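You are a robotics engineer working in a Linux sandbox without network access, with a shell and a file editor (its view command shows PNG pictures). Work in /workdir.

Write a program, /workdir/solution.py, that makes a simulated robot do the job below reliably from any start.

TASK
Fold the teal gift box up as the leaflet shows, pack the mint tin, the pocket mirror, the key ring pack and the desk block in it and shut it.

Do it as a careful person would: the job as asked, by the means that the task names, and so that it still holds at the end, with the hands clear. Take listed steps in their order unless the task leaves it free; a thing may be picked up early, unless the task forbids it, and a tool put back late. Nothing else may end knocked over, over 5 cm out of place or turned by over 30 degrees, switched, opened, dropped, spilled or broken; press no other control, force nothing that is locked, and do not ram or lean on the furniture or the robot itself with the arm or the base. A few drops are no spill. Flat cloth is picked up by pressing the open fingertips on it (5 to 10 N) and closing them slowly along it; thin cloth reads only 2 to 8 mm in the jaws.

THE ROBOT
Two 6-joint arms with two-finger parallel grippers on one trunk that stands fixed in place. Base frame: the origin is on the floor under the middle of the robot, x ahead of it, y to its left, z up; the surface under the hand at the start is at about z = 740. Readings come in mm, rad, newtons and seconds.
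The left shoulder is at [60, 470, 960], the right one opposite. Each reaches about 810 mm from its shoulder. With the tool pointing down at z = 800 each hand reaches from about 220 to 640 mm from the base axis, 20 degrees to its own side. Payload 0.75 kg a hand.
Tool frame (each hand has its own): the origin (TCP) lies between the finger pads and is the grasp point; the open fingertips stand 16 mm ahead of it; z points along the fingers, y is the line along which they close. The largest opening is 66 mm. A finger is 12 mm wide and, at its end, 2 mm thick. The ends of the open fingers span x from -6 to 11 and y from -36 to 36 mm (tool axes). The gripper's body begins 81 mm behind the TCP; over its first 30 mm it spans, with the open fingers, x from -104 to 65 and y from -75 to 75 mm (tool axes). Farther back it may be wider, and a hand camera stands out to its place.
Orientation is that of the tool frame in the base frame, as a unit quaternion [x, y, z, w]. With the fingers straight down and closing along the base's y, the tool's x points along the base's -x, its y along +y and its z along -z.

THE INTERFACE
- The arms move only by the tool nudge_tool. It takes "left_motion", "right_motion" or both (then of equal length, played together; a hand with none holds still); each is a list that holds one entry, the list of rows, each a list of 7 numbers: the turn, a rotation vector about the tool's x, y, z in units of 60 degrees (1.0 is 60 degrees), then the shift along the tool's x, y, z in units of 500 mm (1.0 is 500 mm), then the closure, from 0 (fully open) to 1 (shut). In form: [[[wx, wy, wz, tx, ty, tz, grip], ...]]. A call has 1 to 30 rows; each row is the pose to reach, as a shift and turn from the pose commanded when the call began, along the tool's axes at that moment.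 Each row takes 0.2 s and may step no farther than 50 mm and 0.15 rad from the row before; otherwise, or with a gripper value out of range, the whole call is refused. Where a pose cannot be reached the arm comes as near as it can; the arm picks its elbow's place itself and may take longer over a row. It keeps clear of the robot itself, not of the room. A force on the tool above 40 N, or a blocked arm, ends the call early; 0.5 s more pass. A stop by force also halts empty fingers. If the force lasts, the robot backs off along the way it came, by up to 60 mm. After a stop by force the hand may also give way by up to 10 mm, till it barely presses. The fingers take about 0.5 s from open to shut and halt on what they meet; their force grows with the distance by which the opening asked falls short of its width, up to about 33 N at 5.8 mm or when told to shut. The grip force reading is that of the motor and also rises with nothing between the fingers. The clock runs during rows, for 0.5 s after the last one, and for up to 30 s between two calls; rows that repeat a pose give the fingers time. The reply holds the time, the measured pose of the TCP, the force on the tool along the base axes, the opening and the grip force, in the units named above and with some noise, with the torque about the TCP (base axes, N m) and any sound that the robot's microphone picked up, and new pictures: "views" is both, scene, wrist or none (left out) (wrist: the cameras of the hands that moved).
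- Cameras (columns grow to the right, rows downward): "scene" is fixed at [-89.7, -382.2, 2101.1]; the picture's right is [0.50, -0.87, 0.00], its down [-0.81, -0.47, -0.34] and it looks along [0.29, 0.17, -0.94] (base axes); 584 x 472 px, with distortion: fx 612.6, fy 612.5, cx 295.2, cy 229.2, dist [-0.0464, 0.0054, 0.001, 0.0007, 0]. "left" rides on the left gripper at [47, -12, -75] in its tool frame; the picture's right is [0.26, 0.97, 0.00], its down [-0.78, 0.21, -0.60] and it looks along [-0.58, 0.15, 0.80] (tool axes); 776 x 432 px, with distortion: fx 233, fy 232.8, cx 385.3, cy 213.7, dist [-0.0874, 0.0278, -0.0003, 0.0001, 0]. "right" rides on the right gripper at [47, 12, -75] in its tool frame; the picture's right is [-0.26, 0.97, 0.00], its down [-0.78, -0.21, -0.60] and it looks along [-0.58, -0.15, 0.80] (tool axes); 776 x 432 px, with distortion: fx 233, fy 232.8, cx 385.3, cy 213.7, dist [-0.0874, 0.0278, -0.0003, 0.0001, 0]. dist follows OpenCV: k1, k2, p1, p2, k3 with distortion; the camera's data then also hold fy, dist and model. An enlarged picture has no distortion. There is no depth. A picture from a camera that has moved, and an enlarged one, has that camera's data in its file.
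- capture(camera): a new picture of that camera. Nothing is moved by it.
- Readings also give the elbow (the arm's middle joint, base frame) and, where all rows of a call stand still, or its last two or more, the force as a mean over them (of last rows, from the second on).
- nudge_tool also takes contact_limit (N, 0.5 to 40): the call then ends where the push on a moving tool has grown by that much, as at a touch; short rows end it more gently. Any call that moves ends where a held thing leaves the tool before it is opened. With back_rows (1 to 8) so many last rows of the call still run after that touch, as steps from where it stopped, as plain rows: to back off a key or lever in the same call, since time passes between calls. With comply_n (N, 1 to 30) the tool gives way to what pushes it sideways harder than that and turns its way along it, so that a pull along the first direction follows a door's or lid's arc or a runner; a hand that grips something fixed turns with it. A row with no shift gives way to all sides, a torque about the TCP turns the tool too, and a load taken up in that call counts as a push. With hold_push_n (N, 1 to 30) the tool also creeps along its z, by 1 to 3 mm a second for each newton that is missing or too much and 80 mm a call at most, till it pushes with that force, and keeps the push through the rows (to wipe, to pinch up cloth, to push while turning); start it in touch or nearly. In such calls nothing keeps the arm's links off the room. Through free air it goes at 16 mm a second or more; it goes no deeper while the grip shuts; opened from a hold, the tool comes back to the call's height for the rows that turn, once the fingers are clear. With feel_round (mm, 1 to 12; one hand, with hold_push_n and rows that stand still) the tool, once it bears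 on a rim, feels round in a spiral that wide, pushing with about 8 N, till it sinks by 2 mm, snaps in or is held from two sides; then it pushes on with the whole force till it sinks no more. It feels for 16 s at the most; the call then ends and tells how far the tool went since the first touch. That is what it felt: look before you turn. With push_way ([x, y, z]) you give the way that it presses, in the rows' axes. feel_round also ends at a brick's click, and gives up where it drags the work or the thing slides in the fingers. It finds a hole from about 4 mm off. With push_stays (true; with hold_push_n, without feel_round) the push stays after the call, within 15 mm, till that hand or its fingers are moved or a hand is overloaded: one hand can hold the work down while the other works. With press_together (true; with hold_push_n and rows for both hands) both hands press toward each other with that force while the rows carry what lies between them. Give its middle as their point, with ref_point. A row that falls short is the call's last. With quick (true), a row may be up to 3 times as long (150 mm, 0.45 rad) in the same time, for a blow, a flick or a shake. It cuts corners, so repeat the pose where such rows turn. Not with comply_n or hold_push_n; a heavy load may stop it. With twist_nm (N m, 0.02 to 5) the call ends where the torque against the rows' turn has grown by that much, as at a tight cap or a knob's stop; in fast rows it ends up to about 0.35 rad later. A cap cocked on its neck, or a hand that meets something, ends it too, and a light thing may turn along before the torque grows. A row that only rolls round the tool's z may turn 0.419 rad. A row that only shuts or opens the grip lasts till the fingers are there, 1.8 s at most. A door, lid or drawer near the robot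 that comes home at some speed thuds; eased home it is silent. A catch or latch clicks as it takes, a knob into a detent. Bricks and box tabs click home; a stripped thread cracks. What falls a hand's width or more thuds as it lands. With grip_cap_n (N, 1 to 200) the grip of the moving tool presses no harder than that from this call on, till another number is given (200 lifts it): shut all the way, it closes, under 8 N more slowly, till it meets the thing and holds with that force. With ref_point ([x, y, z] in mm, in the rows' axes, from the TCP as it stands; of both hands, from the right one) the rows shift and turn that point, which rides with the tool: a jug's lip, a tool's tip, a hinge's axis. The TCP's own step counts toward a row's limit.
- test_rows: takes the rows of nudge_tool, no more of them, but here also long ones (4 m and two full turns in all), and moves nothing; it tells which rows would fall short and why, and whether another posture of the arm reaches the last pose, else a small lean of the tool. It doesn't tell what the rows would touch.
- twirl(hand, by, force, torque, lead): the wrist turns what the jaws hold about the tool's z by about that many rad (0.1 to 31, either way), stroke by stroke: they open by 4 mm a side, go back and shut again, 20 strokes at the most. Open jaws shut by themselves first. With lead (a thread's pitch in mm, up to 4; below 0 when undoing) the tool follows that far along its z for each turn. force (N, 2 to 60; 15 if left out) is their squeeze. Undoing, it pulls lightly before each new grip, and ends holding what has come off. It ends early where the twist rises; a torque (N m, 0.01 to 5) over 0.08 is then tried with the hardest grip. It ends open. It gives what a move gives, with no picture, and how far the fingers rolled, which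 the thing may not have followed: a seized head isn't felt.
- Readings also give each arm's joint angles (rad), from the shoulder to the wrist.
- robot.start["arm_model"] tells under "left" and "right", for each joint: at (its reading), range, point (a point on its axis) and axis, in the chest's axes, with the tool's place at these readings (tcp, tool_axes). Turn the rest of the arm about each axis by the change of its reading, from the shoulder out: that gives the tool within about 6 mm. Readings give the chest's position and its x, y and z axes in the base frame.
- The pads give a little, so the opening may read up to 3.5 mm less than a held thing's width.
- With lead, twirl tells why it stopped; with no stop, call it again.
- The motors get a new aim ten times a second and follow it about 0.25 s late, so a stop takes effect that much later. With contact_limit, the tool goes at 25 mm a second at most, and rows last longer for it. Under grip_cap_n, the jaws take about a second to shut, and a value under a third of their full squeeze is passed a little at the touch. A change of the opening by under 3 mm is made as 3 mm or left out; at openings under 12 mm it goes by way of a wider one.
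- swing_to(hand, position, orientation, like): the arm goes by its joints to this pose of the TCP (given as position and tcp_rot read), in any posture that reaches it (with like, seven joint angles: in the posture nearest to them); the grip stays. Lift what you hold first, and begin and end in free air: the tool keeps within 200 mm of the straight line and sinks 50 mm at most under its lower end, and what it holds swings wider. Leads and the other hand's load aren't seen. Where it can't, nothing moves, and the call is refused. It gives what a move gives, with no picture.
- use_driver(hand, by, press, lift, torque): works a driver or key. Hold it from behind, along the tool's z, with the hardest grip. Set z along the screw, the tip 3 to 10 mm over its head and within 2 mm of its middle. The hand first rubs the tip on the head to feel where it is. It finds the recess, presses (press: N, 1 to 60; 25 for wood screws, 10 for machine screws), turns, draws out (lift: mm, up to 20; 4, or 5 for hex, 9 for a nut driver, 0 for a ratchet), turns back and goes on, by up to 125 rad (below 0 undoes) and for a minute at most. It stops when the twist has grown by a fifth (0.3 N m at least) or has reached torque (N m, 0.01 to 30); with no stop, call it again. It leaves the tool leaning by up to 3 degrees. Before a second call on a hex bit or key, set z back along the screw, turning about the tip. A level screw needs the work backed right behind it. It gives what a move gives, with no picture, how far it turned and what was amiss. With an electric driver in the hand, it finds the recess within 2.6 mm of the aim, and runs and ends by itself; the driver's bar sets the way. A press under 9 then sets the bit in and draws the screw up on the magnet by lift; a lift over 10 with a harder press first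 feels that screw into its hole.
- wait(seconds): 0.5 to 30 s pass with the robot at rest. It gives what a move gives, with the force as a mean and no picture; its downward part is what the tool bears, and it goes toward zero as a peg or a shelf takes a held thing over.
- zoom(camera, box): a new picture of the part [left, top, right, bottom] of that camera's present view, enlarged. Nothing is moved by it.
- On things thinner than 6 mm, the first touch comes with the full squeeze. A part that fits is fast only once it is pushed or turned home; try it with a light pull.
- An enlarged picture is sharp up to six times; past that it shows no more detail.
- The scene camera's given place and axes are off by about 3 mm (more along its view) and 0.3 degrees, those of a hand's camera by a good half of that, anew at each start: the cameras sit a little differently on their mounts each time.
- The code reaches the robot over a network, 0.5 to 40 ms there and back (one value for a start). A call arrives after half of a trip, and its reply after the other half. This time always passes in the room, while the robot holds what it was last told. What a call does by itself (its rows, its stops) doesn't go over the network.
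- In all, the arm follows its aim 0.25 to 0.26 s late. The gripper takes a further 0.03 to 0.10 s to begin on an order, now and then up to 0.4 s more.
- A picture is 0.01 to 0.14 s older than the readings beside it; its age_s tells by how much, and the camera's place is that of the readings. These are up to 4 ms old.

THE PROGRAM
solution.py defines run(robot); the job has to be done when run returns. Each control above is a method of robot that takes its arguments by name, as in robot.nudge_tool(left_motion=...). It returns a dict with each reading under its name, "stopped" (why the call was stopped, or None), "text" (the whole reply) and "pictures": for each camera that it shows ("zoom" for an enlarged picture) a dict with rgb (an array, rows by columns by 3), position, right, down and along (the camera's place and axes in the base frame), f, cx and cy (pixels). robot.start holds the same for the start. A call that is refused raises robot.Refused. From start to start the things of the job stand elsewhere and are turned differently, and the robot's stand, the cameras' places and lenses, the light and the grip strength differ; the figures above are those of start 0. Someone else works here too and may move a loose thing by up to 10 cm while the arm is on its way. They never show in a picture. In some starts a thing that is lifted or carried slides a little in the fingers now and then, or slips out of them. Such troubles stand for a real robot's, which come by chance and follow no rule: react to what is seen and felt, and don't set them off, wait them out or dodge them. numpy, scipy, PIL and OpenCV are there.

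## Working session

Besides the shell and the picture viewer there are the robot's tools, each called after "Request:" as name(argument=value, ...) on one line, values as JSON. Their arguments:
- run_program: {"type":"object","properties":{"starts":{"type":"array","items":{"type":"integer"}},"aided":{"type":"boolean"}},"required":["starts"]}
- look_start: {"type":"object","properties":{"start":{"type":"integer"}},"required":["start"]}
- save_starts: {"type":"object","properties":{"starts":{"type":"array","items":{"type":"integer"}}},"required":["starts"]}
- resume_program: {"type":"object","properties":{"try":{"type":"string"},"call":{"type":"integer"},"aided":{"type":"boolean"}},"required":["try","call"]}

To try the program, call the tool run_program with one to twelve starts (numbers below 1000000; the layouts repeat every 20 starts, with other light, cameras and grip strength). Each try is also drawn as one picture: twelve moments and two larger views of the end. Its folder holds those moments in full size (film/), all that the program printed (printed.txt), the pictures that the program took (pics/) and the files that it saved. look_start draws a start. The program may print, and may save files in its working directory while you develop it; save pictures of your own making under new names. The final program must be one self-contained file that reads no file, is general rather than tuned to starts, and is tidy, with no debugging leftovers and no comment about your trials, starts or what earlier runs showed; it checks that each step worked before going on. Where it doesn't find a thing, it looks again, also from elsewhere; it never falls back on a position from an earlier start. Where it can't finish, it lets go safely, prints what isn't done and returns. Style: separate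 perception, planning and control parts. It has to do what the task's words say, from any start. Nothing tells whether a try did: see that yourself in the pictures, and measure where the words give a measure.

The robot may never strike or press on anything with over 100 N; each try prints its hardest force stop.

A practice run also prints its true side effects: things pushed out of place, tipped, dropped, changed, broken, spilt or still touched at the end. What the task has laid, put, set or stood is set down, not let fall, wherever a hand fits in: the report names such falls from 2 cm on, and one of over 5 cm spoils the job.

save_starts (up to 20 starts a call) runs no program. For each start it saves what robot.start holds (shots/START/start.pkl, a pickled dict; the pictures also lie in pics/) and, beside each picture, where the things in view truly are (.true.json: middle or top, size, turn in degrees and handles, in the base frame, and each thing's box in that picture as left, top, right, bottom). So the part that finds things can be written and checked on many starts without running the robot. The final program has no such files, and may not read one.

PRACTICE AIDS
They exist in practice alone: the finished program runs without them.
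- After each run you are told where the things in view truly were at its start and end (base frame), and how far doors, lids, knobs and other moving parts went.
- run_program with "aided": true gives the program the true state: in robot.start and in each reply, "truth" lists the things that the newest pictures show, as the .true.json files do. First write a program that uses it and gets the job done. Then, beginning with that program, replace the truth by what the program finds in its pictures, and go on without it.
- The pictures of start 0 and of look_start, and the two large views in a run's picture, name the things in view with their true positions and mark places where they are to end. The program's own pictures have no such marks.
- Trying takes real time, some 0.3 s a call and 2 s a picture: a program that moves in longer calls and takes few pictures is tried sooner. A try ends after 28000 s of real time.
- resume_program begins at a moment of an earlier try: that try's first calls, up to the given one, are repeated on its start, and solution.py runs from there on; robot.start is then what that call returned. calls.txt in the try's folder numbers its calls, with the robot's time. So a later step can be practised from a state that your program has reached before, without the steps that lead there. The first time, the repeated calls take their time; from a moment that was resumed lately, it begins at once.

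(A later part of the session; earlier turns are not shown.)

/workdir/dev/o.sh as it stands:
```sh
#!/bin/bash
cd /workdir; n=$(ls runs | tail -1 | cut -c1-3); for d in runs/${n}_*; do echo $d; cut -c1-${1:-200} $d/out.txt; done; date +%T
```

Request:
resume_program(try="027_start10", call=34, aided=true)

```text
start 10: the program ran to its end; ended at 110 s after 53 calls; force stops 0; side effects: none; picture: runs/028_start10/film.png
truly, at the start (base frame, mm): teal gift box middle [406.0, -191.0, 741.0], turned 162.0 degrees; mint tin middle [429.0, 176.0, 752.0], turned -10.0 degrees; teal gift box inside top [405.0, -192.0, 743.0], turned 162.0 degrees; pocket mirror middle [531.0, 258.0, 752.0], turned 7.0 degrees; key ring pack middle [451.0, 276.0, 752.0], turned -16.0 degrees; desk block middle [507.0, 157.0, 752.0], turned -17.0 degrees; teal gift box right side middle [290.0, -153.0, 741.0], turned to 0.0 degrees (shut 90.0, open 0.0); teal gift box right front ear middle [329.0, -32.0, 741.0], turned to -0.0 degrees (shut 90.0, open 0.0); teal gift box front wall middle [445.0, -70.0, 741.0], turned to -0.0 degrees (shut 90.0, open 0.0); teal gift box wall top middle [454.0, -43.0, 741.0], turned to -0.0 degrees (shut 90.0, open 0.0); order tray middle [480.0, 217.0, 744.0], turned -13.0 degrees; teal gift box inner wall middle [462.0, -17.0, 741.0], turned to 0.0 degrees (shut 90.0, open 0.0); teal gift box right back ear middle [251.0, -273.0, 741.0], turned to 0.0 degrees (shut 90.0, open 0.0); teal gift box back wall middle [366.0, -311.0, 741.0], turned to -0.0 degrees (shut 90.0, open 0.0); white printed t-shirt middle [536.0, 465.0, 764.0], its own corners (two of the hem, then the upper outer ends) [[529.0, 495.0, 741.0], [517.0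, 473.0, 741.0], [560.0, 416.0, 741.0], [456.0, 481.0, 747.0]], the middle of its top edge [597.0, 466.0, 750.0], 23% lying open; teal gift box left side middle [521.0, -228.0, 741.0], turned to 0.0 degrees (shut 90.0, open 0.0)
truly, at the end (base frame, mm): teal gift box middle [335.0, -194.0, 742.0], turned 171.0 degrees; mint tin middle [429.0, 176.0, 752.0], turned -10.0 degrees; teal gift box inside top [334.0, -196.0, 743.0], turned 171.0 degrees; pocket mirror middle [531.0, 258.0, 752.0], turned 7.0 degrees; key ring pack middle [451.0, 276.0, 752.0], turned -16.0 degrees; desk block middle [507.0, 157.0, 752.0], turned -17.0 degrees; teal gift box left side middle [455.0, -213.0, 744.0], turned to 6.8 degrees (shut 90.0, open 0.0); teal gift box left back ear middle [435.0, -338.0, 744.0], turned to 0.0 degrees (shut 90.0, open 0.0); teal gift box left front ear middle [475.0, -87.0, 744.0], turned to -0.0 degrees (shut 90.0, open 0.0); teal gift box front wall middle [355.0, -69.0, 742.0], turned to 0.1 degrees (shut 90.0, open 0.0); teal gift box back wall middle [315.0, -319.0, 741.0], turned to -0.0 degrees (shut 90.0, open 0.0); teal gift box wall top middle [359.0, -41.0, 742.0], turned to -0.1 degrees (shut 90.0, open 0.0); teal gift box inner wall middle [363.0, -13.0, 742.0], turned to 0.0 degrees (shut 90.0, open 0.0); teal gift box right side middle [215.0, -175.0, 742.0], turned to 0.0 degrees (shut 90.0, open 0.0); teal gift box left lid wing middle [406.0, -460.0, 742.0], turned to 0.1 degrees (shut 90.0, open 0.0); teal gift box lid middle [296.0, -439.0, 741.0], turned to 0.0 degrees (shut 90.0, open 0.0)
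truly, parts that move: teal gift box right side turns from 90 (shut) to 0 (open) degrees: 0 at the start, 0 to 0 on the way, 0 at the end; teal gift box right front ear turns from 90 (shut) to 0 (open) degrees: -0 at the start, -0 to -0 on the way, 0 at the end; teal gift box front wall turns from 90 (shut) to 0 (open) degrees: -0 at the start, -0 to 0.2 on the way, 0.1 at the end; teal gift box wall top turns from 90 (shut) to 0 (open) degrees: -0 at the start, -0.1 to -0 on the way, -0.1 at the end; teal gift box inner wall turns from 90 (shut) to 0 (open) degrees: 0 at the start, 0 to 0.1 on the way, 0 at the end; teal gift box right back ear turns from 90 (shut) to 0 (open) degrees: 0 at the start, 0 to 0 on the way, 0 at the end; teal gift box back wall turns from 90 (shut) to 0 (open) degrees: -0 at the start, -0 to -0 on the way, -0 at the end; teal gift box left side turns from 90 (shut) to 0 (open) degrees: 0 at the start, 0 to 27.1 on the way, 6.8 at the end
```

```bash
/workdir/dev/o.sh
```

```text
runs/028_start10
resumed /workdir/runs/027_start10/ck_slide.pkl
trial left side S 13 N 21 inset 5 sq 9 drag 2 r0 -2.5
   close  w 55.8 S 12.9 in -5.1 1.2 out 50.7 -1.0 F [ 4.4  0.4 14.8]
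   r5     w 55.5 S 11.7 in -5.2 1.0 out 50.1 5.9 F [ 5.6  1.4 13.1]
   r8     w 55.5 S 11.2 in -5.3 1.3 out 49.7 8.8 F [ 5.6  2.2 13. ]
   r10    w 55.2 S 10.9 in -5.1 1.1 out 49.3 10.6 F [ 6.9  1.5 12.6]
   r12    w 44.4 S 0.1 in -4.4 1.3 out 39.0 10.7 F [ 2.  -0.5 14.3]
   ANGLE 0.1 box moved 1.2
t66 c45 box [ 357.7 -194.6] 170.9 
trial left side S 16 N 21 inset 5 sq 7 drag 2 r0 -2.5
   close  w 50.4 S 12.5 in -2.7 1.1 out 47.7 -0.9 F [ 5.7  0.6 11.8]
   r5     w 50.1 S 12.5 in -2.7 0.9 out 47.2 5.2 F [ 7.1  2.1 12.1]
   r8     w 50.1 S 12.0 in -2.7 1.1 out 47.0 7.6 F [ 6.1  1.2 12.4]
   r10    w 49.8 S 11.6 in -2.8 1.2 out 46.3 9.7 F [ 6.7  1.5 11.8]
   r12    w 49.8 S 11.2 in -2.8 1.1 out 45.9 11.7 F [ 4.5  1.9 12.6]
   r15    w 45.6 S 0.0 in -1.6 1.1 out 42.5 12.6 F [ 5.7  0.8 12. ]
   ANGLE 0.7 box moved -3.5
t77 c56 box [ 354.1 -194.5] 171.0 ls=1
trial left side S 200 N 21 inset 9 sq 6 drag 2 r0 -2.5
   close  w 55.5 S 13.0 in -5.4 0.9 out 50.1 -1.0 F [ 5.   0.3 11.7]
   r5     w 53.1 S 5.6 in -5.2 1.1 out 47.7 6.0 F [ 4.6  2.  13.4]
   ANGLE 9.7 box moved -1.8
t84 c63 box [ 349.9 -193.8] 170.9 ls=3
trial left side S 16 N 27 inset 5 sq 9 drag 2 r0 -2.5
   close  w 54.6 S 13.8 in -4.7 0.9 out 49.9 -1.4 F [ 7.   3.1 15.2]
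   r5     w 54.3 S 15.6 in -4.7 1.2 out 49.4 6.0 F [ 6.6  2.3 16.7]
   r8     w 54.0 S 15.5 in -4.6 1.0 out 49.0 8.1 F [ 7.6  2.1 16.6]
   r10    w 54.0 S 14.6 in -4.7 1.0 out 48.5 10.3 F [ 6.8  1.6 17.3]
   r12    w 43.8 S 0.1 in -3.9 1.1 out 38.9 10.2 F [ 3.4 -0.1 17.8]
   ANGLE 1.7 box moved -7.6
t96 c73 box [ 342.2 -193.8] 170.6 ls=2
trial left side S 19 N 27 inset 8 sq 8 drag 2 r0 -2.5
   close  w 51.9 S 12.6 in -4.7 0.7 out 47.2 -0.9 F [ 4.4  0.5 17.2]
   r5     w 51.6 S 11.2 in -5.0 1.0 out 46.4 5.8 F [ 5.9  1.9 16.3]
   r8     w 51.6 S 10.9 in -5.1 1.1 out 46.1 8.0 F [ 4.9  0.9 18.2]
   r10    w 51.6 S 10.8 in -4.9 1.2 out 45.9 10.1 F [ 5.6  0.9 17.5]
   r12    w 51.3 S 10.9 in -5.1 1.1 out 45.1 12.1 F [ 6.   1.7 16.4]
   r15    w 51.3 S 10.1 in -5.0 1.1 out 44.6 14.1 F [ 5.2  1.2 17.3]
   r18    w 51.0 S 9.1 in -4.9 1.2 out 43.8 16.4 F [ 5.5  1.5 18.1]
   r20    w 51.0 S 9.3 in -5.0 1.2 out 42.9 18.7 F [ 6.9  2.2 17.1]
   ANGLE 27.1 box moved -2.8
t109 c86 box [ 335.  -193.7] 171.0 ls=7
box [ 335.  -193.7] 171.0 ls=7
CKPT try call 87 t 109.4 wall 130
end wall 130
10:12:16
```

```bash
cd /workdir && wc -l src/*.py dev/*.py
```

```text
   93 src/10_geometry.py
   89 src/20_box.py
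  180 src/40_planning.py
  272 src/50_control.py
  145 src/60_job.py
   22 dev/dry.py
   13 dev/e1.py
   19 dev/e10.py
   21 dev/e11.py
   31 dev/e12.py
   34 dev/e13.py
   34 dev/e14.py
   11 dev/e15.py
   17 dev/e2.py
   16 dev/e3.py
   11 dev/e4.py
   30 dev/e5.py
   17 dev/e6.py
   33 dev/e7.py
   23 dev/e8.py
   21 dev/e9.py
  113 dev/harness.py
  123 dev/lib0.py
   70 dev/lib1.py
   70 dev/lib2.py
   13 dev/mont.py
    7 dev/s1.py
   28 dev/s2.py
   13 dev/t1.py
   30 dev/t2.py
   12 dev/t3.py
   20 dev/t4.py
   13 dev/top.py
   66 dev/vis0.py
   66 dev/vis1.py
 1776 total
```

```bash
cd /workdir && cat src/10_geometry.py src/20_box.py src/40_planning.py
```

```text
"""Fold the teal gift box, pack the four items in it and shut it.

Lengths are in mm, forces in N, angles in degrees (joint angles in rad).
Parts: geometry, the box model, perception, planning, control and the job.
"""
import math
from collections import namedtuple

import cv2
import numpy as np
from scipy.optimize import least_squares
from scipy.spatial.transform import Rotation

# ============================================================================
# Geometry
# ============================================================================

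TABLE = 740.0
X, Y, UP = np.eye(3)
inv = np.linalg.inv
norm = np.linalg.norm


def sin(degrees):
    return math.sin(math.radians(degrees))


def cos(degrees):
    return math.cos(math.radians(degrees))


def wrap(degrees):
    return (degrees + 180) % 360 - 180


def unit(vector):
    return np.asarray(vector, float) / norm(vector)


def heading(vector):
    return math.degrees(math.atan2(vector[1], vector[0]))


def from_rotvec(vector):
    return cv2.Rodrigues(np.asarray(vector, float))[0]


def to_rotvec(rotation):
    return Rotation.from_matrix(rotation).as_rotvec()


def turn(axis, degrees):
    return from_rotvec(unit(axis) * math.radians(degrees))


def pose(position, rotation):
    result = np.eye(4)
    result[:3, :3], result[:3, 3] = rotation, position
    return result


def table_pose(x, y, yaw):
    return pose([x, y, TABLE], turn(UP, yaw))


def about(point, rotation):
    """The motion that applies a rotation about a point."""
    return pose(point - rotation @ point, rotation)


def twist(vector):
    return pose(vector[:3], from_rotvec(vector[3:]))


def shifted(frame, offset):
    return pose(frame[:3, 3] + offset, frame[:3, :3])


def apply(frame, points):
    return np.asarray(points, float) @ frame[:3, :3].T + frame[:3, 3]


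def blend(start, end, share):
    swing = to_rotvec(start[:3, :3].T @ end[:3, :3])
    return pose(start[:3, 3] + (end[:3, 3] - start[:3, 3]) * share,
                start[:3, :3] @ from_rotvec(swing * share))


def gap(start, end):
    """Distance (mm) and turn (rad) between two poses."""
    return (norm(end[:3, 3] - start[:3, 3]),
            norm(to_rotvec(start[:3, :3].T @ end[:3, :3])))


# ============================================================================
# The box model
#
# Box frame: the origin is on the table under the middle of the base, +y runs
# toward the lid and +x toward the right side. Outlines are those of the flat
# blank, counter-clockwise from the crease; a fold angle is 0 when flat.
# ============================================================================

CARD = 3.0
Panel = namedtuple('Panel', 'parent crease outward width outline')


def make_panel(parent, outline):
    """A panel whose crease runs from the outline's last point to its first."""
    outline = np.array([[x, y, 0.0] for x, y in outline])
    crease = (outline[0] + outline[-1]) / 2 + UP * CARD / 2
    outward = unit(np.cross(UP, outline[0] - outline[-1]))
    width = ((outline - crease) @ outward).max()
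    return Panel(parent, crease, outward, width, outline)


def make_panels():
    def mirrored(outline):
        return [(-x, y) for x, y in outline[::-1]]

    def symmetric(half):
        return half + mirrored(half)

    panels = {'base': make_panel(None, symmetric([(96.5, -101.5), (96.5, 101.5)]))}
    for name, parent, half in (
            ('front wall', 'base', [(-97.8, -101.5), (-97.8, -151.6)]),
            ('wall top', 'front wall', [(-93.8, -151.6), (-93.8, -158)]),
            ('inner wall', 'wall top', [(-93.8, -158), (-90.7, -205.6)]),
            ('back wall', 'base', [(97.8, 101.5), (97.8, 153.2)]),
            ('lid', 'back wall', [(91.6, 153.2), (91.6, 346)]),
            ('lid flap', 'lid', [(87, 346), (75.6, 388)])):
        panels[name] = make_panel(parent, symmetric(half))
    for name, parent, outline in (
            ('side', 'base', [(96.5, -98), (146.2, -98), (146.2, 98), (96.5, 98)]),
            ('front ear', 'side', [(99.2, -98), (99.2, -157.2), (134, -157.2),
                                   (144, -136.8), (144, -98)]),
            ('back ear', 'side', [(144, 98), (144, 136.8), (134, 156.4),
                                  (99.2, 156.4), (99.2, 98)]),
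            ('lid wing', 'lid', [(91.6, 159), (105, 165), (118, 178), (134, 204.8),
                                 (134, 322.8), (91.6, 339)])):
        for hand, points in (('right ', outline), ('left ', mirrored(outline))):
            panels[hand + name] = make_panel(
                hand + parent if parent == 'side' else parent, points)
    return panels


PANELS = make_panels()


class Box:
    """Where the box stands and how far each crease is folded."""

    def __init__(self, frame, angles=None):
        self.frame = frame
        self.angles = dict(angles or {name: 0.0 for name in PANELS})

    def point(self, x, y, z=CARD):
        return apply(self.frame, [x, y, z])

    def direction(self, vector):
        return self.frame[:3, :3] @ vector

    def panel_frames(self, **folds):
        """For each panel, the motion that takes it from the flat blank to the world."""
        angles = {**self.angles, **folds}
        frames = {'base': self.frame}
        for name, panel in PANELS.items():
            if panel.parent:
                fold = turn(np.cross(panel.outward, UP), angles[name])
                frames[name] = frames[panel.parent] @ about(panel.crease, fold)
        return frames

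    def crease(self, name):
        """Middle of a crease and the way that its panel points when unfolded."""
        panel = PANELS[name]
        parent = self.panel_frames()[panel.parent]
        return apply(parent, panel.crease), parent[:3, :3] @ panel.outward


def springback(angle):
    """The angle at which a crease stays after it was held at the given one."""
    return max(0.0, 0.65 * (angle - 10))


# ============================================================================
# Planning
#
# A plan is a list of steps. Each gives the tool's true pose, the opening to
# ask for, and the force and torque that the tool is to put on the work.
# ============================================================================

MAX_OPENING = 66.0
FINGERTIP = 16.0
TRAVEL_HEIGHT = 130.0
SHOULDERS = {'left': np.array([60.0, 470.0, 960.0]), 'right': np.array([60.0, -470.0, 960.0])}
TABLE_FRICTION = 0.3

Step = namedtuple('Step', 'tool opening wrench rows', defaults=(None, np.zeros(6), 1))


def tool_axes(closing, toward=X, lean=0.0):
    """Fingers down and closing along one direction, then the hand leant toward another."""
    closing = unit([closing[0], closing[1], 0])
    upright = np.stack([np.cross(UP, closing), closing, -UP], 1)
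    return turn(np.cross(UP, toward), lean) @ upright


def fingertip(point, rotation, opening=None, push=(0, 0, 0), aside=0.0, rows=1):
    """The step that puts a fingertip, so far aside of the tool's axis, at a point."""
    lever = rotation @ [0, aside, FINGERTIP]
    wrench = np.r_[push, np.cross(lever, push) / 1000]
    return Step(pose(point - lever, rotation), opening, wrench, rows)


def reaching_axes(side, *points):
    """The natural orientation for pressing at these points, leant as the reach needs."""
    spans = [(point - SHOULDERS[side]) * [1, 1, 0] for point in points]
    span = max(spans, key=norm)
    lean = math.degrees(math.asin(np.clip((norm(span) - 565) / 216, 0, 0.65)))
    return tool_axes(np.cross(UP, span), -span, lean)


def parking_pose(side):
    sign = 1 if side == 'left' else -1
    return pose([300, sign * 330, TABLE + 240], tool_axes(turn(UP, -sign * 30) @ Y))


class Slide:
    """Steps that press a spot of the box and slide it from one pose to another."""
    PRESS = 9.0

    def __init__(self, side, start, goal, spot):
        self.path = [apply(blend(start, goal, share), [*spot, CARD]) for share in (0, 0.3, 0.6, 1)]
        self.rotation = reaching_axes(side, *self.path)
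        self.down = -self.PRESS * UP
        self.pull = self.down + 0.4 * self.PRESS * unit(self.path[-1] - self.path[0] + 1e-6)
        self.end = self.path[-1]

    def above(self):
        return fingertip(self.path[0] + 75 * UP, self.rotation, 0)

    def touch(self):
        return [fingertip(self.path[0] + 4 * UP, self.rotation),
                fingertip(self.path[0], self.rotation, push=self.down, rows=3)]

    def draw(self):
        return [fingertip(point, self.rotation, push=self.pull) for point in self.path + [self.end]]

    def make_up(self, moved):
        """Aim past the end by as much as the hand has trailed."""
        self.end = self.end + (self.path[-1] - self.path[0] - moved) * [1, 1, 0]

    def finish(self):
        return [fingertip(self.end, self.rotation, push=self.pull, rows=3),
                fingertip(self.end + 8 * UP, self.rotation, rows=2),
                fingertip(self.end + 75 * UP, self.rotation)]


class FlapStroke:
    """Steps that fold a flap up from the table with one hand.

    The inner fingertip pins the card just inside the crease and the outer
    finger takes the flap's edge. The hand then rolls about the inner tip.
    """
    LEVEL = -2.5

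    def __init__(self, box, names, along, sign):
        crease, self.outward = box.crease(names[0])
        self.origin = crease + CARD / 2 * UP + along * np.cross(UP, self.outward)
        self.sign = sign
        last = PANELS[names[-1]]
        edge = apply(box.panel_frames()[names[-1]], last.crease + last.width * last.outward)
        self.reach = max((edge - crease) @ self.outward, 0.0)

    def step(self, inset, roll, width, opening=None, height=0.0, press=0.0, rows=1):
        rotation = tool_axes(self.sign * self.outward, -self.outward, roll)
        point = self.origin - (inset + 1) * self.outward + height * UP
        push = -press * (UP + 0.1 * self.outward)
        return fingertip(point, rotation, opening, push, -self.sign * (width / 2 + 1), rows)

    def above(self, height):
        width = min(self.reach + 13, MAX_OPENING)
        return self.step(5, self.LEVEL, width, width, height)

    def take_edge(self, press):
        wide, width = self.above(0).opening, self.reach + 4
        return [self.step(5, self.LEVEL, wide, press=press, rows=3),
                self.step(5, self.LEVEL, width, max(width - 10, 0), press=press),
                self.step(5, self.LEVEL, width, press=press, rows=4)]

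    def lift(self, start, end, press, per_row):
        """Roll on; past the first few degrees the inner tip seats itself in the crease."""
        steps = []
        for roll in np.linspace(start, end, math.ceil((end - start) / per_row) + 1)[1:]:
            inset, squeeze = np.interp(roll, [6, 12], [5, 1]), 10 if roll <= 6 else 18
            steps.append(self.step(inset, roll, self.reach + inset - 1,
                                   max(self.reach + 4 - squeeze, 0), press=press))
        return steps

    def let_down(self, roll):
        width, wide = self.reach, min(self.reach + 14, MAX_OPENING)
        return [self.step(1, roll, width, press=8, rows=6),
                self.step(1, roll, width, height=5, rows=2),
                self.step(6, roll, wide, wide, height=6, rows=2),
                self.step(6, 0, wide, height=75, rows=4)]

    def pinch(self, press):
        wide = self.above(0).opening
        return [self.step(5, self.LEVEL, wide, press=press, rows=3),
                self.step(2, 0, CARD, 0, press=press, rows=6),
                self.step(2, 0, CARD, 0, press=press, rows=3)]

    def roll_over(self, roll, press):
        return [self.step(2, part, CARD, press=press)
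                for part in np.linspace(0, roll, math.ceil(roll / 5) + 1)[1:]]

    def roll_back(self, start, end, press):
        steps = [self.step(2, roll, CARD, press=press)
                 for roll in np.linspace(start, end, math.ceil((start - end) / 7) + 1)[1:]]
        return steps + [self.step(2, end, CARD, height=4, rows=2),
                        self.step(14, end, 30, 30, height=6, rows=3),
                        self.step(14, 0, 30, height=70, rows=4)]


class EarStroke:
    """Steps that swing an ear inward with one hand.

    The inner fingertip pins the box where the ear is to end, and the outer
    finger closes toward it along an arc about the ear's crease.
    """
    RADIUS = 34.0

    def __init__(self, box, name, end, sign):
        self.hinge, self.along = box.crease(name)
        self.inward = -box.crease(PANELS[name].parent)[1]
        self.end, self.sign = end, sign
        self.start = box.angles[name] - 27
        self.pin = self.on_arc(end + 4, self.RADIUS + 3)

    def on_arc(self, angle, radius):
        point = self.hinge + radius * (cos(angle) * self.along + sin(angle) * self.inward)
        return np.array([point[0], point[1], TABLE + CARD])

    def step(self, angle, height=0.0, press=0.0, rows=1):
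        outer = self.on_arc(angle, np.interp(angle, [self.start, self.end], [-3, 3]) + self.RADIUS)
        outward, width = unit(outer - self.pin), min(norm(outer - self.pin), MAX_OPENING)
        rotation = tool_axes(self.sign * outward, -outward, 3)
        return fingertip(self.pin + height * UP, rotation, width, -press * UP,
                         -self.sign * (width / 2 + 1), rows)

    def sweep(self, start, end, press):
        count = math.ceil(abs(end - start) / 10)
        return [self.step(angle, 0, press) for angle in np.linspace(start, end, count + 1)[1:]]

    def swing_in(self, press):
        return ([self.step(self.start, 5), self.step(self.start, 0, press, rows=3)]
                + self.sweep(self.start, self.end - 7, press))

    def swing_back(self, press):
        free = max(springback(self.end) - 25, self.start)
        return (self.sweep(self.end - 7, free, press)
                + [self.step(free, 5, rows=2), self.step(free, 70)])
```

```bash
cd /workdir && cat src/50_control.py src/60_job.py
```

```text
# ============================================================================
# Control
# ============================================================================

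class Stopped(Exception):
    """A motion could not be planned or ended before its last row."""


class Chain:
    """Kinematics of one arm, from the model that the robot reports."""
    JOINTS = [0, 1, 3, 4, 5, 6]

    def __init__(self, model, chest):
        def column(key):
            return np.array(model[key], float)[self.JOINTS]

        self.rest, self.limits = column('at'), column('range')
        self.points = column('point') + chest
        self.axes = np.array([unit(axis) for axis in column('axis')])
        tool = Rotation.from_matrix(np.array(model['tool_axes']).T).as_matrix()
        self.tool = pose(np.array(model['tcp']) + chest, tool)

    def links(self, joints):
        """The tool's pose, and a point on each joint's axis with that axis."""
        frame, points, axes = np.eye(4), [], []
        for point, axis, angle in zip(self.points, self.axes, joints - self.rest):
            points.append(frame[:3, :3] @ point + frame[:3, 3])
            axes.append(frame[:3, :3] @ axis)
            frame = frame @ about(point, from_rotvec(axis * angle))
        return frame @ self.tool, np.array(points), np.array(axes)

    def forward(self, joints):
        return self.links(joints)[0]

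    def jacobian(self, joints):
        tool, points, axes = self.links(joints)
        return tool, np.vstack([np.cross(axes, tool[:3, 3] - points).T, axes.T])

    def weight_torques(self, joints):
        tool, points, axes = self.links(joints)
        masses = ((0.8, (points[1] + points[2]) / 2, 2),
                  (0.7, (points[2] + points[4]) / 2, 3),
                  (0.9, 0.55 * points[4] + 0.45 * tool[:3, 3] - 8 * tool[:3, 0], 6))
        torques = np.zeros(6)
        for mass, centre, carriers in masses:
            moments = np.cross(centre - points, -9.81e-3 * mass * UP)
            torques[:carriers] += (axes * moments).sum(1)[:carriers]
        return torques

    def inverse(self, goal, joints):
        """The joint angles near the given ones that reach a pose, or None."""
        scale = np.array([1, 1, 1, 200, 200, 200.0])
        for _ in range(60):
            tool, jacobian = self.jacobian(joints)
            swing = to_rotvec(goal[:3, :3] @ tool[:3, :3].T)
            error = np.r_[goal[:3, 3] - tool[:3, 3], swing] * scale
            if norm(error) < 0.05:
                return joints
            jacobian *= scale[:, None]
            change = np.linalg.solve(jacobian.T @ jacobian + 100 * np.eye(6), jacobian.T @ error)
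            joints = np.clip(joints + change * min(1, 0.4 / np.abs(change).max()), *self.limits.T)
        return None

    def posture(self, goal):
        """The elbow-up joint angles that reach a pose, or None."""
        azimuth = math.radians(heading(goal[:3, 3] - self.points[0]))
        yaw = math.radians(heading(np.cross(goal[:3, 1], UP)))
        roll = np.clip((azimuth - yaw + math.pi) % math.tau - math.pi, -2.9, 2.9)
        return self.inverse(goal, np.array([azimuth, 0.4, 1.3, 0, 1.5, roll]))


class Hand:
    """One arm: turns wanted poses and pushes into poses to command.

    The joints are soft and have friction, so each command leads its aim by the
    friction lag, the sag under the arm's weight and the give under the push.
    """
    LAG = np.radians([0.28, 0.75, 0.45, 0.22, 0.22, 0.4])
    SAG = np.radians([0, 0.19, 0.11, 0, 0, 0])
    GIVE = np.radians([0.55, 0.2, 0.25, 0.57, 0.57, 1.0])

    def __init__(self, side, start):
        self.side = side
        self.chain = Chain(start['arm_model'][side], np.array(start['chest position']))
        self.offsets = np.zeros(6)
        self.mount = np.eye(4)
        self.read(start)
        self.opening = self.width
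        self.forget_command()

    def read(self, reply):
        rotation = Rotation.from_quat(reply[self.side + '_tcp_rot']).as_matrix()
        self.reading = pose(reply[self.side + '_position'], rotation)
        coarse = np.array(reply[self.side + '_joint angles'])[Chain.JOINTS]
        fine = self.chain.inverse(self.reading, coarse)
        self.joints = coarse if fine is None else fine
        self.width = reply[self.side + '_grip_width']
        self.force = np.array(reply[self.side + '_force'])
        self.squeeze = reply[self.side + '_gripper_force']

    def forget_command(self):
        """After a stop the robot's command is the pose that it reads."""
        self.command, self.aim = self.reading, self.joints
        self.lead, self.give, self.bias, self.wrench = np.zeros((4, 6))

    @property
    def tool(self):
        return self.chain.forward(self.joints + self.offsets)

    @property
    def aimed_tool(self):
        return self.chain.forward(self.aim + self.offsets)

    def posture(self, goal):
        joints = self.chain.posture(goal)
        if joints is None:
            raise Stopped(f'the {self.side} hand cannot reach {goal[:3, 3].round()}')
        return joints - self.offsets

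    def aim_at(self, joints, wrench):
        jacobian = self.chain.jacobian(joints)[1]
        give = self.GIVE * (jacobian.T @ (wrench * [1e-3, 1e-3, 1e-3, 1, 1, 1]))
        travel = joints + give - self.aim - self.give
        self.lead = np.clip(self.lead + travel / math.radians(0.15), -1, 1)
        self.aim, self.give, self.wrench = joints, give, wrench
        return self.row()

    def row(self):
        sag = self.SAG * self.chain.weight_torques(self.aim)
        joints = self.aim + self.give + self.lead * self.LAG - sag + self.bias
        return self.chain.forward(joints), self.opening

    def rows_needed(self, step, pace):
        distance, angle = gap(self.aimed_tool, step.tool)
        push = norm(step.wrench[:3] - self.wrench[:3])
        return max(step.rows, math.ceil(max(distance / pace, angle * 300 / pace, push / 8) - 1e-3))

    def rows_to(self, step, count):
        start, wrench, opening = self.aimed_tool, self.wrench, self.opening
        rows = []
        for share in np.arange(1, count + 1) / count:
            joints = self.chain.inverse(blend(start, step.tool, share), self.aim + self.offsets)
            if joints is None:
                raise Stopped(f'the {self.side} hand cannot reach {step.tool[:3, 3].round()}')
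            if step.opening is not None:
                self.opening = opening + (step.opening - opening) * share
            rows.append(self.aim_at(joints - self.offsets, wrench + (step.wrench - wrench) * share))
        return rows

    def rows_by_joints(self, goal):
        start, end = self.aim, self.posture(goal)
        distance, angle = gap(self.aimed_tool, goal)
        count = math.ceil(max(distance / 38, angle / 0.12, np.abs(end - start).max() / 0.13, 1))
        return [self.aim_at(start + (end - start) * share, np.zeros(6))
                for share in np.arange(1, count + 1) / count]

    def trim_row(self):
        """A row that takes out what the joints still miss of their aim."""
        error = self.aim - self.joints
        off = np.abs(error) > np.radians([0.1, 0.1, 0.12, 0.25, 0.25, 0.4])
        engaged = np.abs(self.lead) > 0.99
        short = engaged & (np.sign(error) == np.sign(self.lead))
        self.bias = self.bias + off * error * np.where(short, 0.8, 0.5 * engaged)
        self.lead = np.where(off & ~short, np.sign(error), self.lead)
        return self.row()


class Rig:
    """Both arms and the cameras behind the robot's interface."""

    def __init__(self, robot):
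        self.robot = robot
        self.hands = {side: Hand(side, robot.start) for side in ('left', 'right')}

    def note(self, reply):
        for hand in self.hands.values():
            if hand.side + '_position' in reply:
                hand.read(reply)
        return reply

    def move(self, pace=30, **plans):
        """Play lists of steps, given under 'left' and 'right', at up to pace mm a row."""
        options = {key: plans.pop(key) for key in list(plans) if key not in self.hands}
        before = {side: dict(vars(self.hands[side])) for side in plans}
        rows = {side: [] for side in plans}
        try:
            for steps in zip(*plans.values()):
                moves = [(self.hands[side], step) for side, step in zip(plans, steps)]
                count = max(hand.rows_needed(step, pace) for hand, step in moves)
                for hand, step in moves:
                    rows[hand.side] += hand.rows_to(step, count)
        except Stopped:
            for side, state in before.items():
                vars(self.hands[side]).update(state)
            raise
        self.send(rows, **options)

    def send(self, rows, **options):
        tracks = [self.split_long_rows(rows)[side] for side in rows]
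        for first in range(0, len(tracks[0]), 30):
            motions = {}
            for side, track in zip(rows, tracks):
                hand, part = self.hands[side], track[first:first + 30]
                motions[side + '_motion'] = [[self.encode(inv(hand.command) @ tool, opening)
                                              for tool, opening in part]]
                hand.command = part[-1][0]
            reply = self.note(self.robot.nudge_tool(**motions, **options))
            if reply['stopped'] or 'out of reach' in reply['text']:
                for side in rows:
                    self.hands[side].forget_command()
                raise Stopped(reply['stopped'] or 'out of reach')

    def split_long_rows(self, rows):
        last = {side: self.hands[side].command for side in rows}
        result = {side: [] for side in rows}
        for together in zip(*rows.values()):
            gaps = [gap(last[side], tool) for side, (tool, _) in zip(rows, together)]
            count = max(1, math.ceil(max(max(d / 49, a / 0.148) for d, a in gaps)))
            for side, (tool, opening) in zip(rows, together):
                result[side] += [(blend(last[side], tool, (i + 1) / count), opening)
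                                 for i in range(count)]
                last[side] = tool
        return result

    @staticmethod
    def encode(change, opening):
        row = np.r_[to_rotvec(change[:3, :3]) / (math.pi / 3), change[:3, 3] / 500,
                    np.clip(1 - opening / MAX_OPENING, 0, 1)]
        return [float(value) for value in row]

    def travel(self, side, goal, opening=None, height=TRAVEL_HEIGHT):
        """Go to a pose through free air, by way of the given height over the table."""
        hand = self.hands[side]
        rows, start = [], hand.aimed_tool
        hand.posture(goal)
        far = norm((goal - start)[:2, 3]) > 40 or gap(start, goal)[1] > 0.35
        if far and start[2, 3] < TABLE + height - 5:
            step = Step(shifted(start, UP * (TABLE + height - start[2, 3])))
            rows += hand.rows_to(step, hand.rows_needed(step, 35))
        if opening is not None:
            hand.opening = opening
        if far and goal[2, 3] < TABLE + height - 5:
            rows += hand.rows_by_joints(shifted(goal, UP * (TABLE + height - goal[2, 3])))
        rows += hand.rows_by_joints(goal)
        self.send({side: rows + rows[-1:] * 2})
        if gap(hand.tool, goal)[0] > 8:
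            self.anchor(side)

    def anchor(self, side):
        """Make the robot's command equal the one that is kept here (in free air)."""
        hand = self.hands[side]
        hand.bias = np.zeros(6)
        hand.command = hand.row()[0]
        self.note(self.robot.swing_to(
            hand=side, position=hand.command[:3, 3].tolist(),
            orientation=Rotation.from_matrix(hand.command[:3, :3]).as_quat().tolist(),
            like=np.insert(hand.aim, 2, 0).tolist()))

    def trim(self, side):
        self.send({side: [self.hands[side].trim_row()]})

    def wait(self, seconds):
        self.note(self.robot.wait(seconds=seconds))

    def picture(self, camera):
        return self.note(self.robot.capture(camera=camera))['pictures'][camera]

    def enlarged(self, camera, window):
        reply = self.robot.zoom(camera=camera, box=[int(round(edge)) for edge in window])
        return self.note(reply)['pictures']['zoom']


# ============================================================================
# The job
# ============================================================================

class GiveUp(Exception):
    """A step could not be done."""


class Job:
    def __init__(self, robot):
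        self.rig = Rig(robot)
        self.hands = self.rig.hands
        self.box = None

    def choose(self, side, options, steps_of):
        """Of several ways to do a thing, the reachable one that turns the wrist least."""
        hand, best = self.hands[side], None
        for option in options:
            steps = steps_of(option)
            joints, cost = hand.chain.posture(steps[0].tool), 0.0
            for step in steps:
                if joints is not None:
                    joints = hand.chain.inverse(step.tool, joints)
                if joints is not None:
                    cost = max(cost, abs(joints[5]) + 0.3 * abs(joints[5] - hand.aim[5]))
            if joints is not None and (best is None or cost < best[0]):
                best = cost, option
        if best is None:
            raise Stopped(f'the {side} hand cannot reach its work')
        return best[1]

    def withdraw(self, side):
        """Let go after a stop and rise clear of the work."""
        hand = self.hands[side]
        start = hand.aimed_tool
        wider = min(hand.width + 12, MAX_OPENING)
        for steps in ([Step(shifted(start, 5 * UP), wider, rows=2)],
                      [Step(shifted(start, 70 * UP - 20 * start[:3, 2]))]):
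            try:
                self.rig.move(**{side: steps})
            except Stopped:
                pass
        self.rig.anchor(side)

    def park(self, side):
        self.rig.travel(side, parking_pose(side))

    def drag(self, goal, spots):
        """Press spots of the box with one or both hands and slide it to a pose."""
        plans = {side: Slide(side, self.box.frame, goal, spot) for side, spot in spots.items()}
        for side, plan in plans.items():
            self.rig.travel(side, plan.above().tool, 0)
        self.rig.move(**{side: plan.touch() for side, plan in plans.items()})
        before = {side: self.hands[side].tool for side in plans}
        self.rig.move(pace=18, **{side: plan.draw() for side, plan in plans.items()})
        for side, plan in plans.items():
            plan.make_up((self.hands[side].tool - before[side])[:3, 3])
        self.rig.move(pace=18, **{side: plan.finish() for side, plan in plans.items()})
        self.box.frame = goal

    def slide_flat(self, goal):
        """Shift and turn the flat blank with both hands."""
        far = float(np.clip(self.box.point(0, 170)[0] - 390, -75, 75))
        self.drag(goal, {'right': (far, 170), 'left': (0, -180)})
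        self.park('left')
        self.look('right')

    def slide(self, x, y):
        """Shift the box by pressing on its base."""
        goal = pose([x, y, TABLE], self.box.frame[:3, :3])
        if gap(self.box.frame, goal)[0] > 12:
            self.drag(goal, {'right': (-20, -20)})

    def fold_flap(self, names, goal, place, along=0.0):
        """Fold a flap up stroke by stroke until it stays at the goal angle."""
        hand, pinches, press = self.hands['right'], 0, 21
        for _ in range(8):
            if norm(self.box.frame[:2, 3] - place) > 20:
                self.slide(*place)
            sign = self.choose('right', (1, -1), lambda sign: [
                FlapStroke(self.box, names, along, sign).step(2, roll, CARD) for roll in (0, 25, 50)])
            self.rig.travel('right', FlapStroke(self.box, names, along, sign).above(75).tool, MAX_OPENING, height=90)
            self.look('right')
            angle = sum(self.box.angles[name] for name in names)
            if angle >= goal or pinches >= 2:
                return
            stroke = FlapStroke(self.box, names, along, sign)
            try:
                self.rig.move(right=[stroke.above(60), stroke.above(6), stroke.above(6)])
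                self.rig.trim('right')
                if angle < 44:
                    self.rig.move(right=stroke.take_edge(press), grip_cap_n=0.6 * press)
                    W = [hand.width]
                    for start, end, per_row, squeeze in ((stroke.LEVEL, 6, 3, 0.6), (6, 16, 2.5, 0.85),
                                                         (16, 47, 4, 1.15)):
                        self.rig.move(right=stroke.lift(start, end, press, per_row), pace=45,
                                      grip_cap_n=squeeze * press)
                        W.append(hand.width)
                        if angle < 20 and hand.width < stroke.reach - 11:
                            break
                    else:
                        self.rig.wait(3)
                    log('  lift', names[0], 'from', angle, 'reach', round(stroke.reach, 1), 'w', W, 'F', hand.force)
                    self.dev_angle(names)
                    self.rig.move(right=stroke.let_down(min(end, 18)), pace=45)
                else:
                    pinches += 1
                    self.rig.move(right=stroke.pinch(12), grip_cap_n=200)
                    w0 = hand.width
                    self.rig.move(right=stroke.roll_over(50, 10), pace=45)
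                    w1 = hand.width
                    self.dev_angle(names)
                    self.rig.wait(10)
                    log('  pinch', names[0], 'from', angle, 'w', w0, w1, hand.width, 'F', hand.force, hand.tool[:3, 3] - hand.aimed_tool[:3, 3])
                    self.dev_angle(names)
                    self.rig.move(right=stroke.roll_back(50, -8, 10), pace=45)
            except Stopped as reason:
                log('  stopped', reason)
                self.withdraw('right')
        raise GiveUp(f'the {names[0]} does not come up')

    def fold_ear(self, name):
        hand = self.hands['right']
        for _ in range(4):
            end = 106 if self.box.angles[name] < 35 else 135
            def make(sign):
                return EarStroke(self.box, name, end, sign)
            sign = self.choose('right', (1, -1), lambda sign: make(sign).swing_in(0))
            self.rig.travel('right', make(sign).step(make(sign).start, 75).tool, MAX_OPENING, height=90)
            self.look('right')
            if self.box.angles[name] > 72:
                return
            stroke = make(sign)
            try:
                self.rig.move(right=[stroke.step(stroke.start, 65)] * 2)
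                self.rig.move(right=stroke.swing_in(16), grip_cap_n=12)
                self.rig.wait(4)
                log('  ear', name, 'w', hand.width, 'F', hand.force)
                self.dev_angle([name])
                self.rig.move(right=stroke.swing_back(16))
                log('  after', hand.tool[:3, 3] - hand.aimed_tool[:3, 3])
            except Stopped as reason:
                log('  stopped', reason)
                self.withdraw('right')
```

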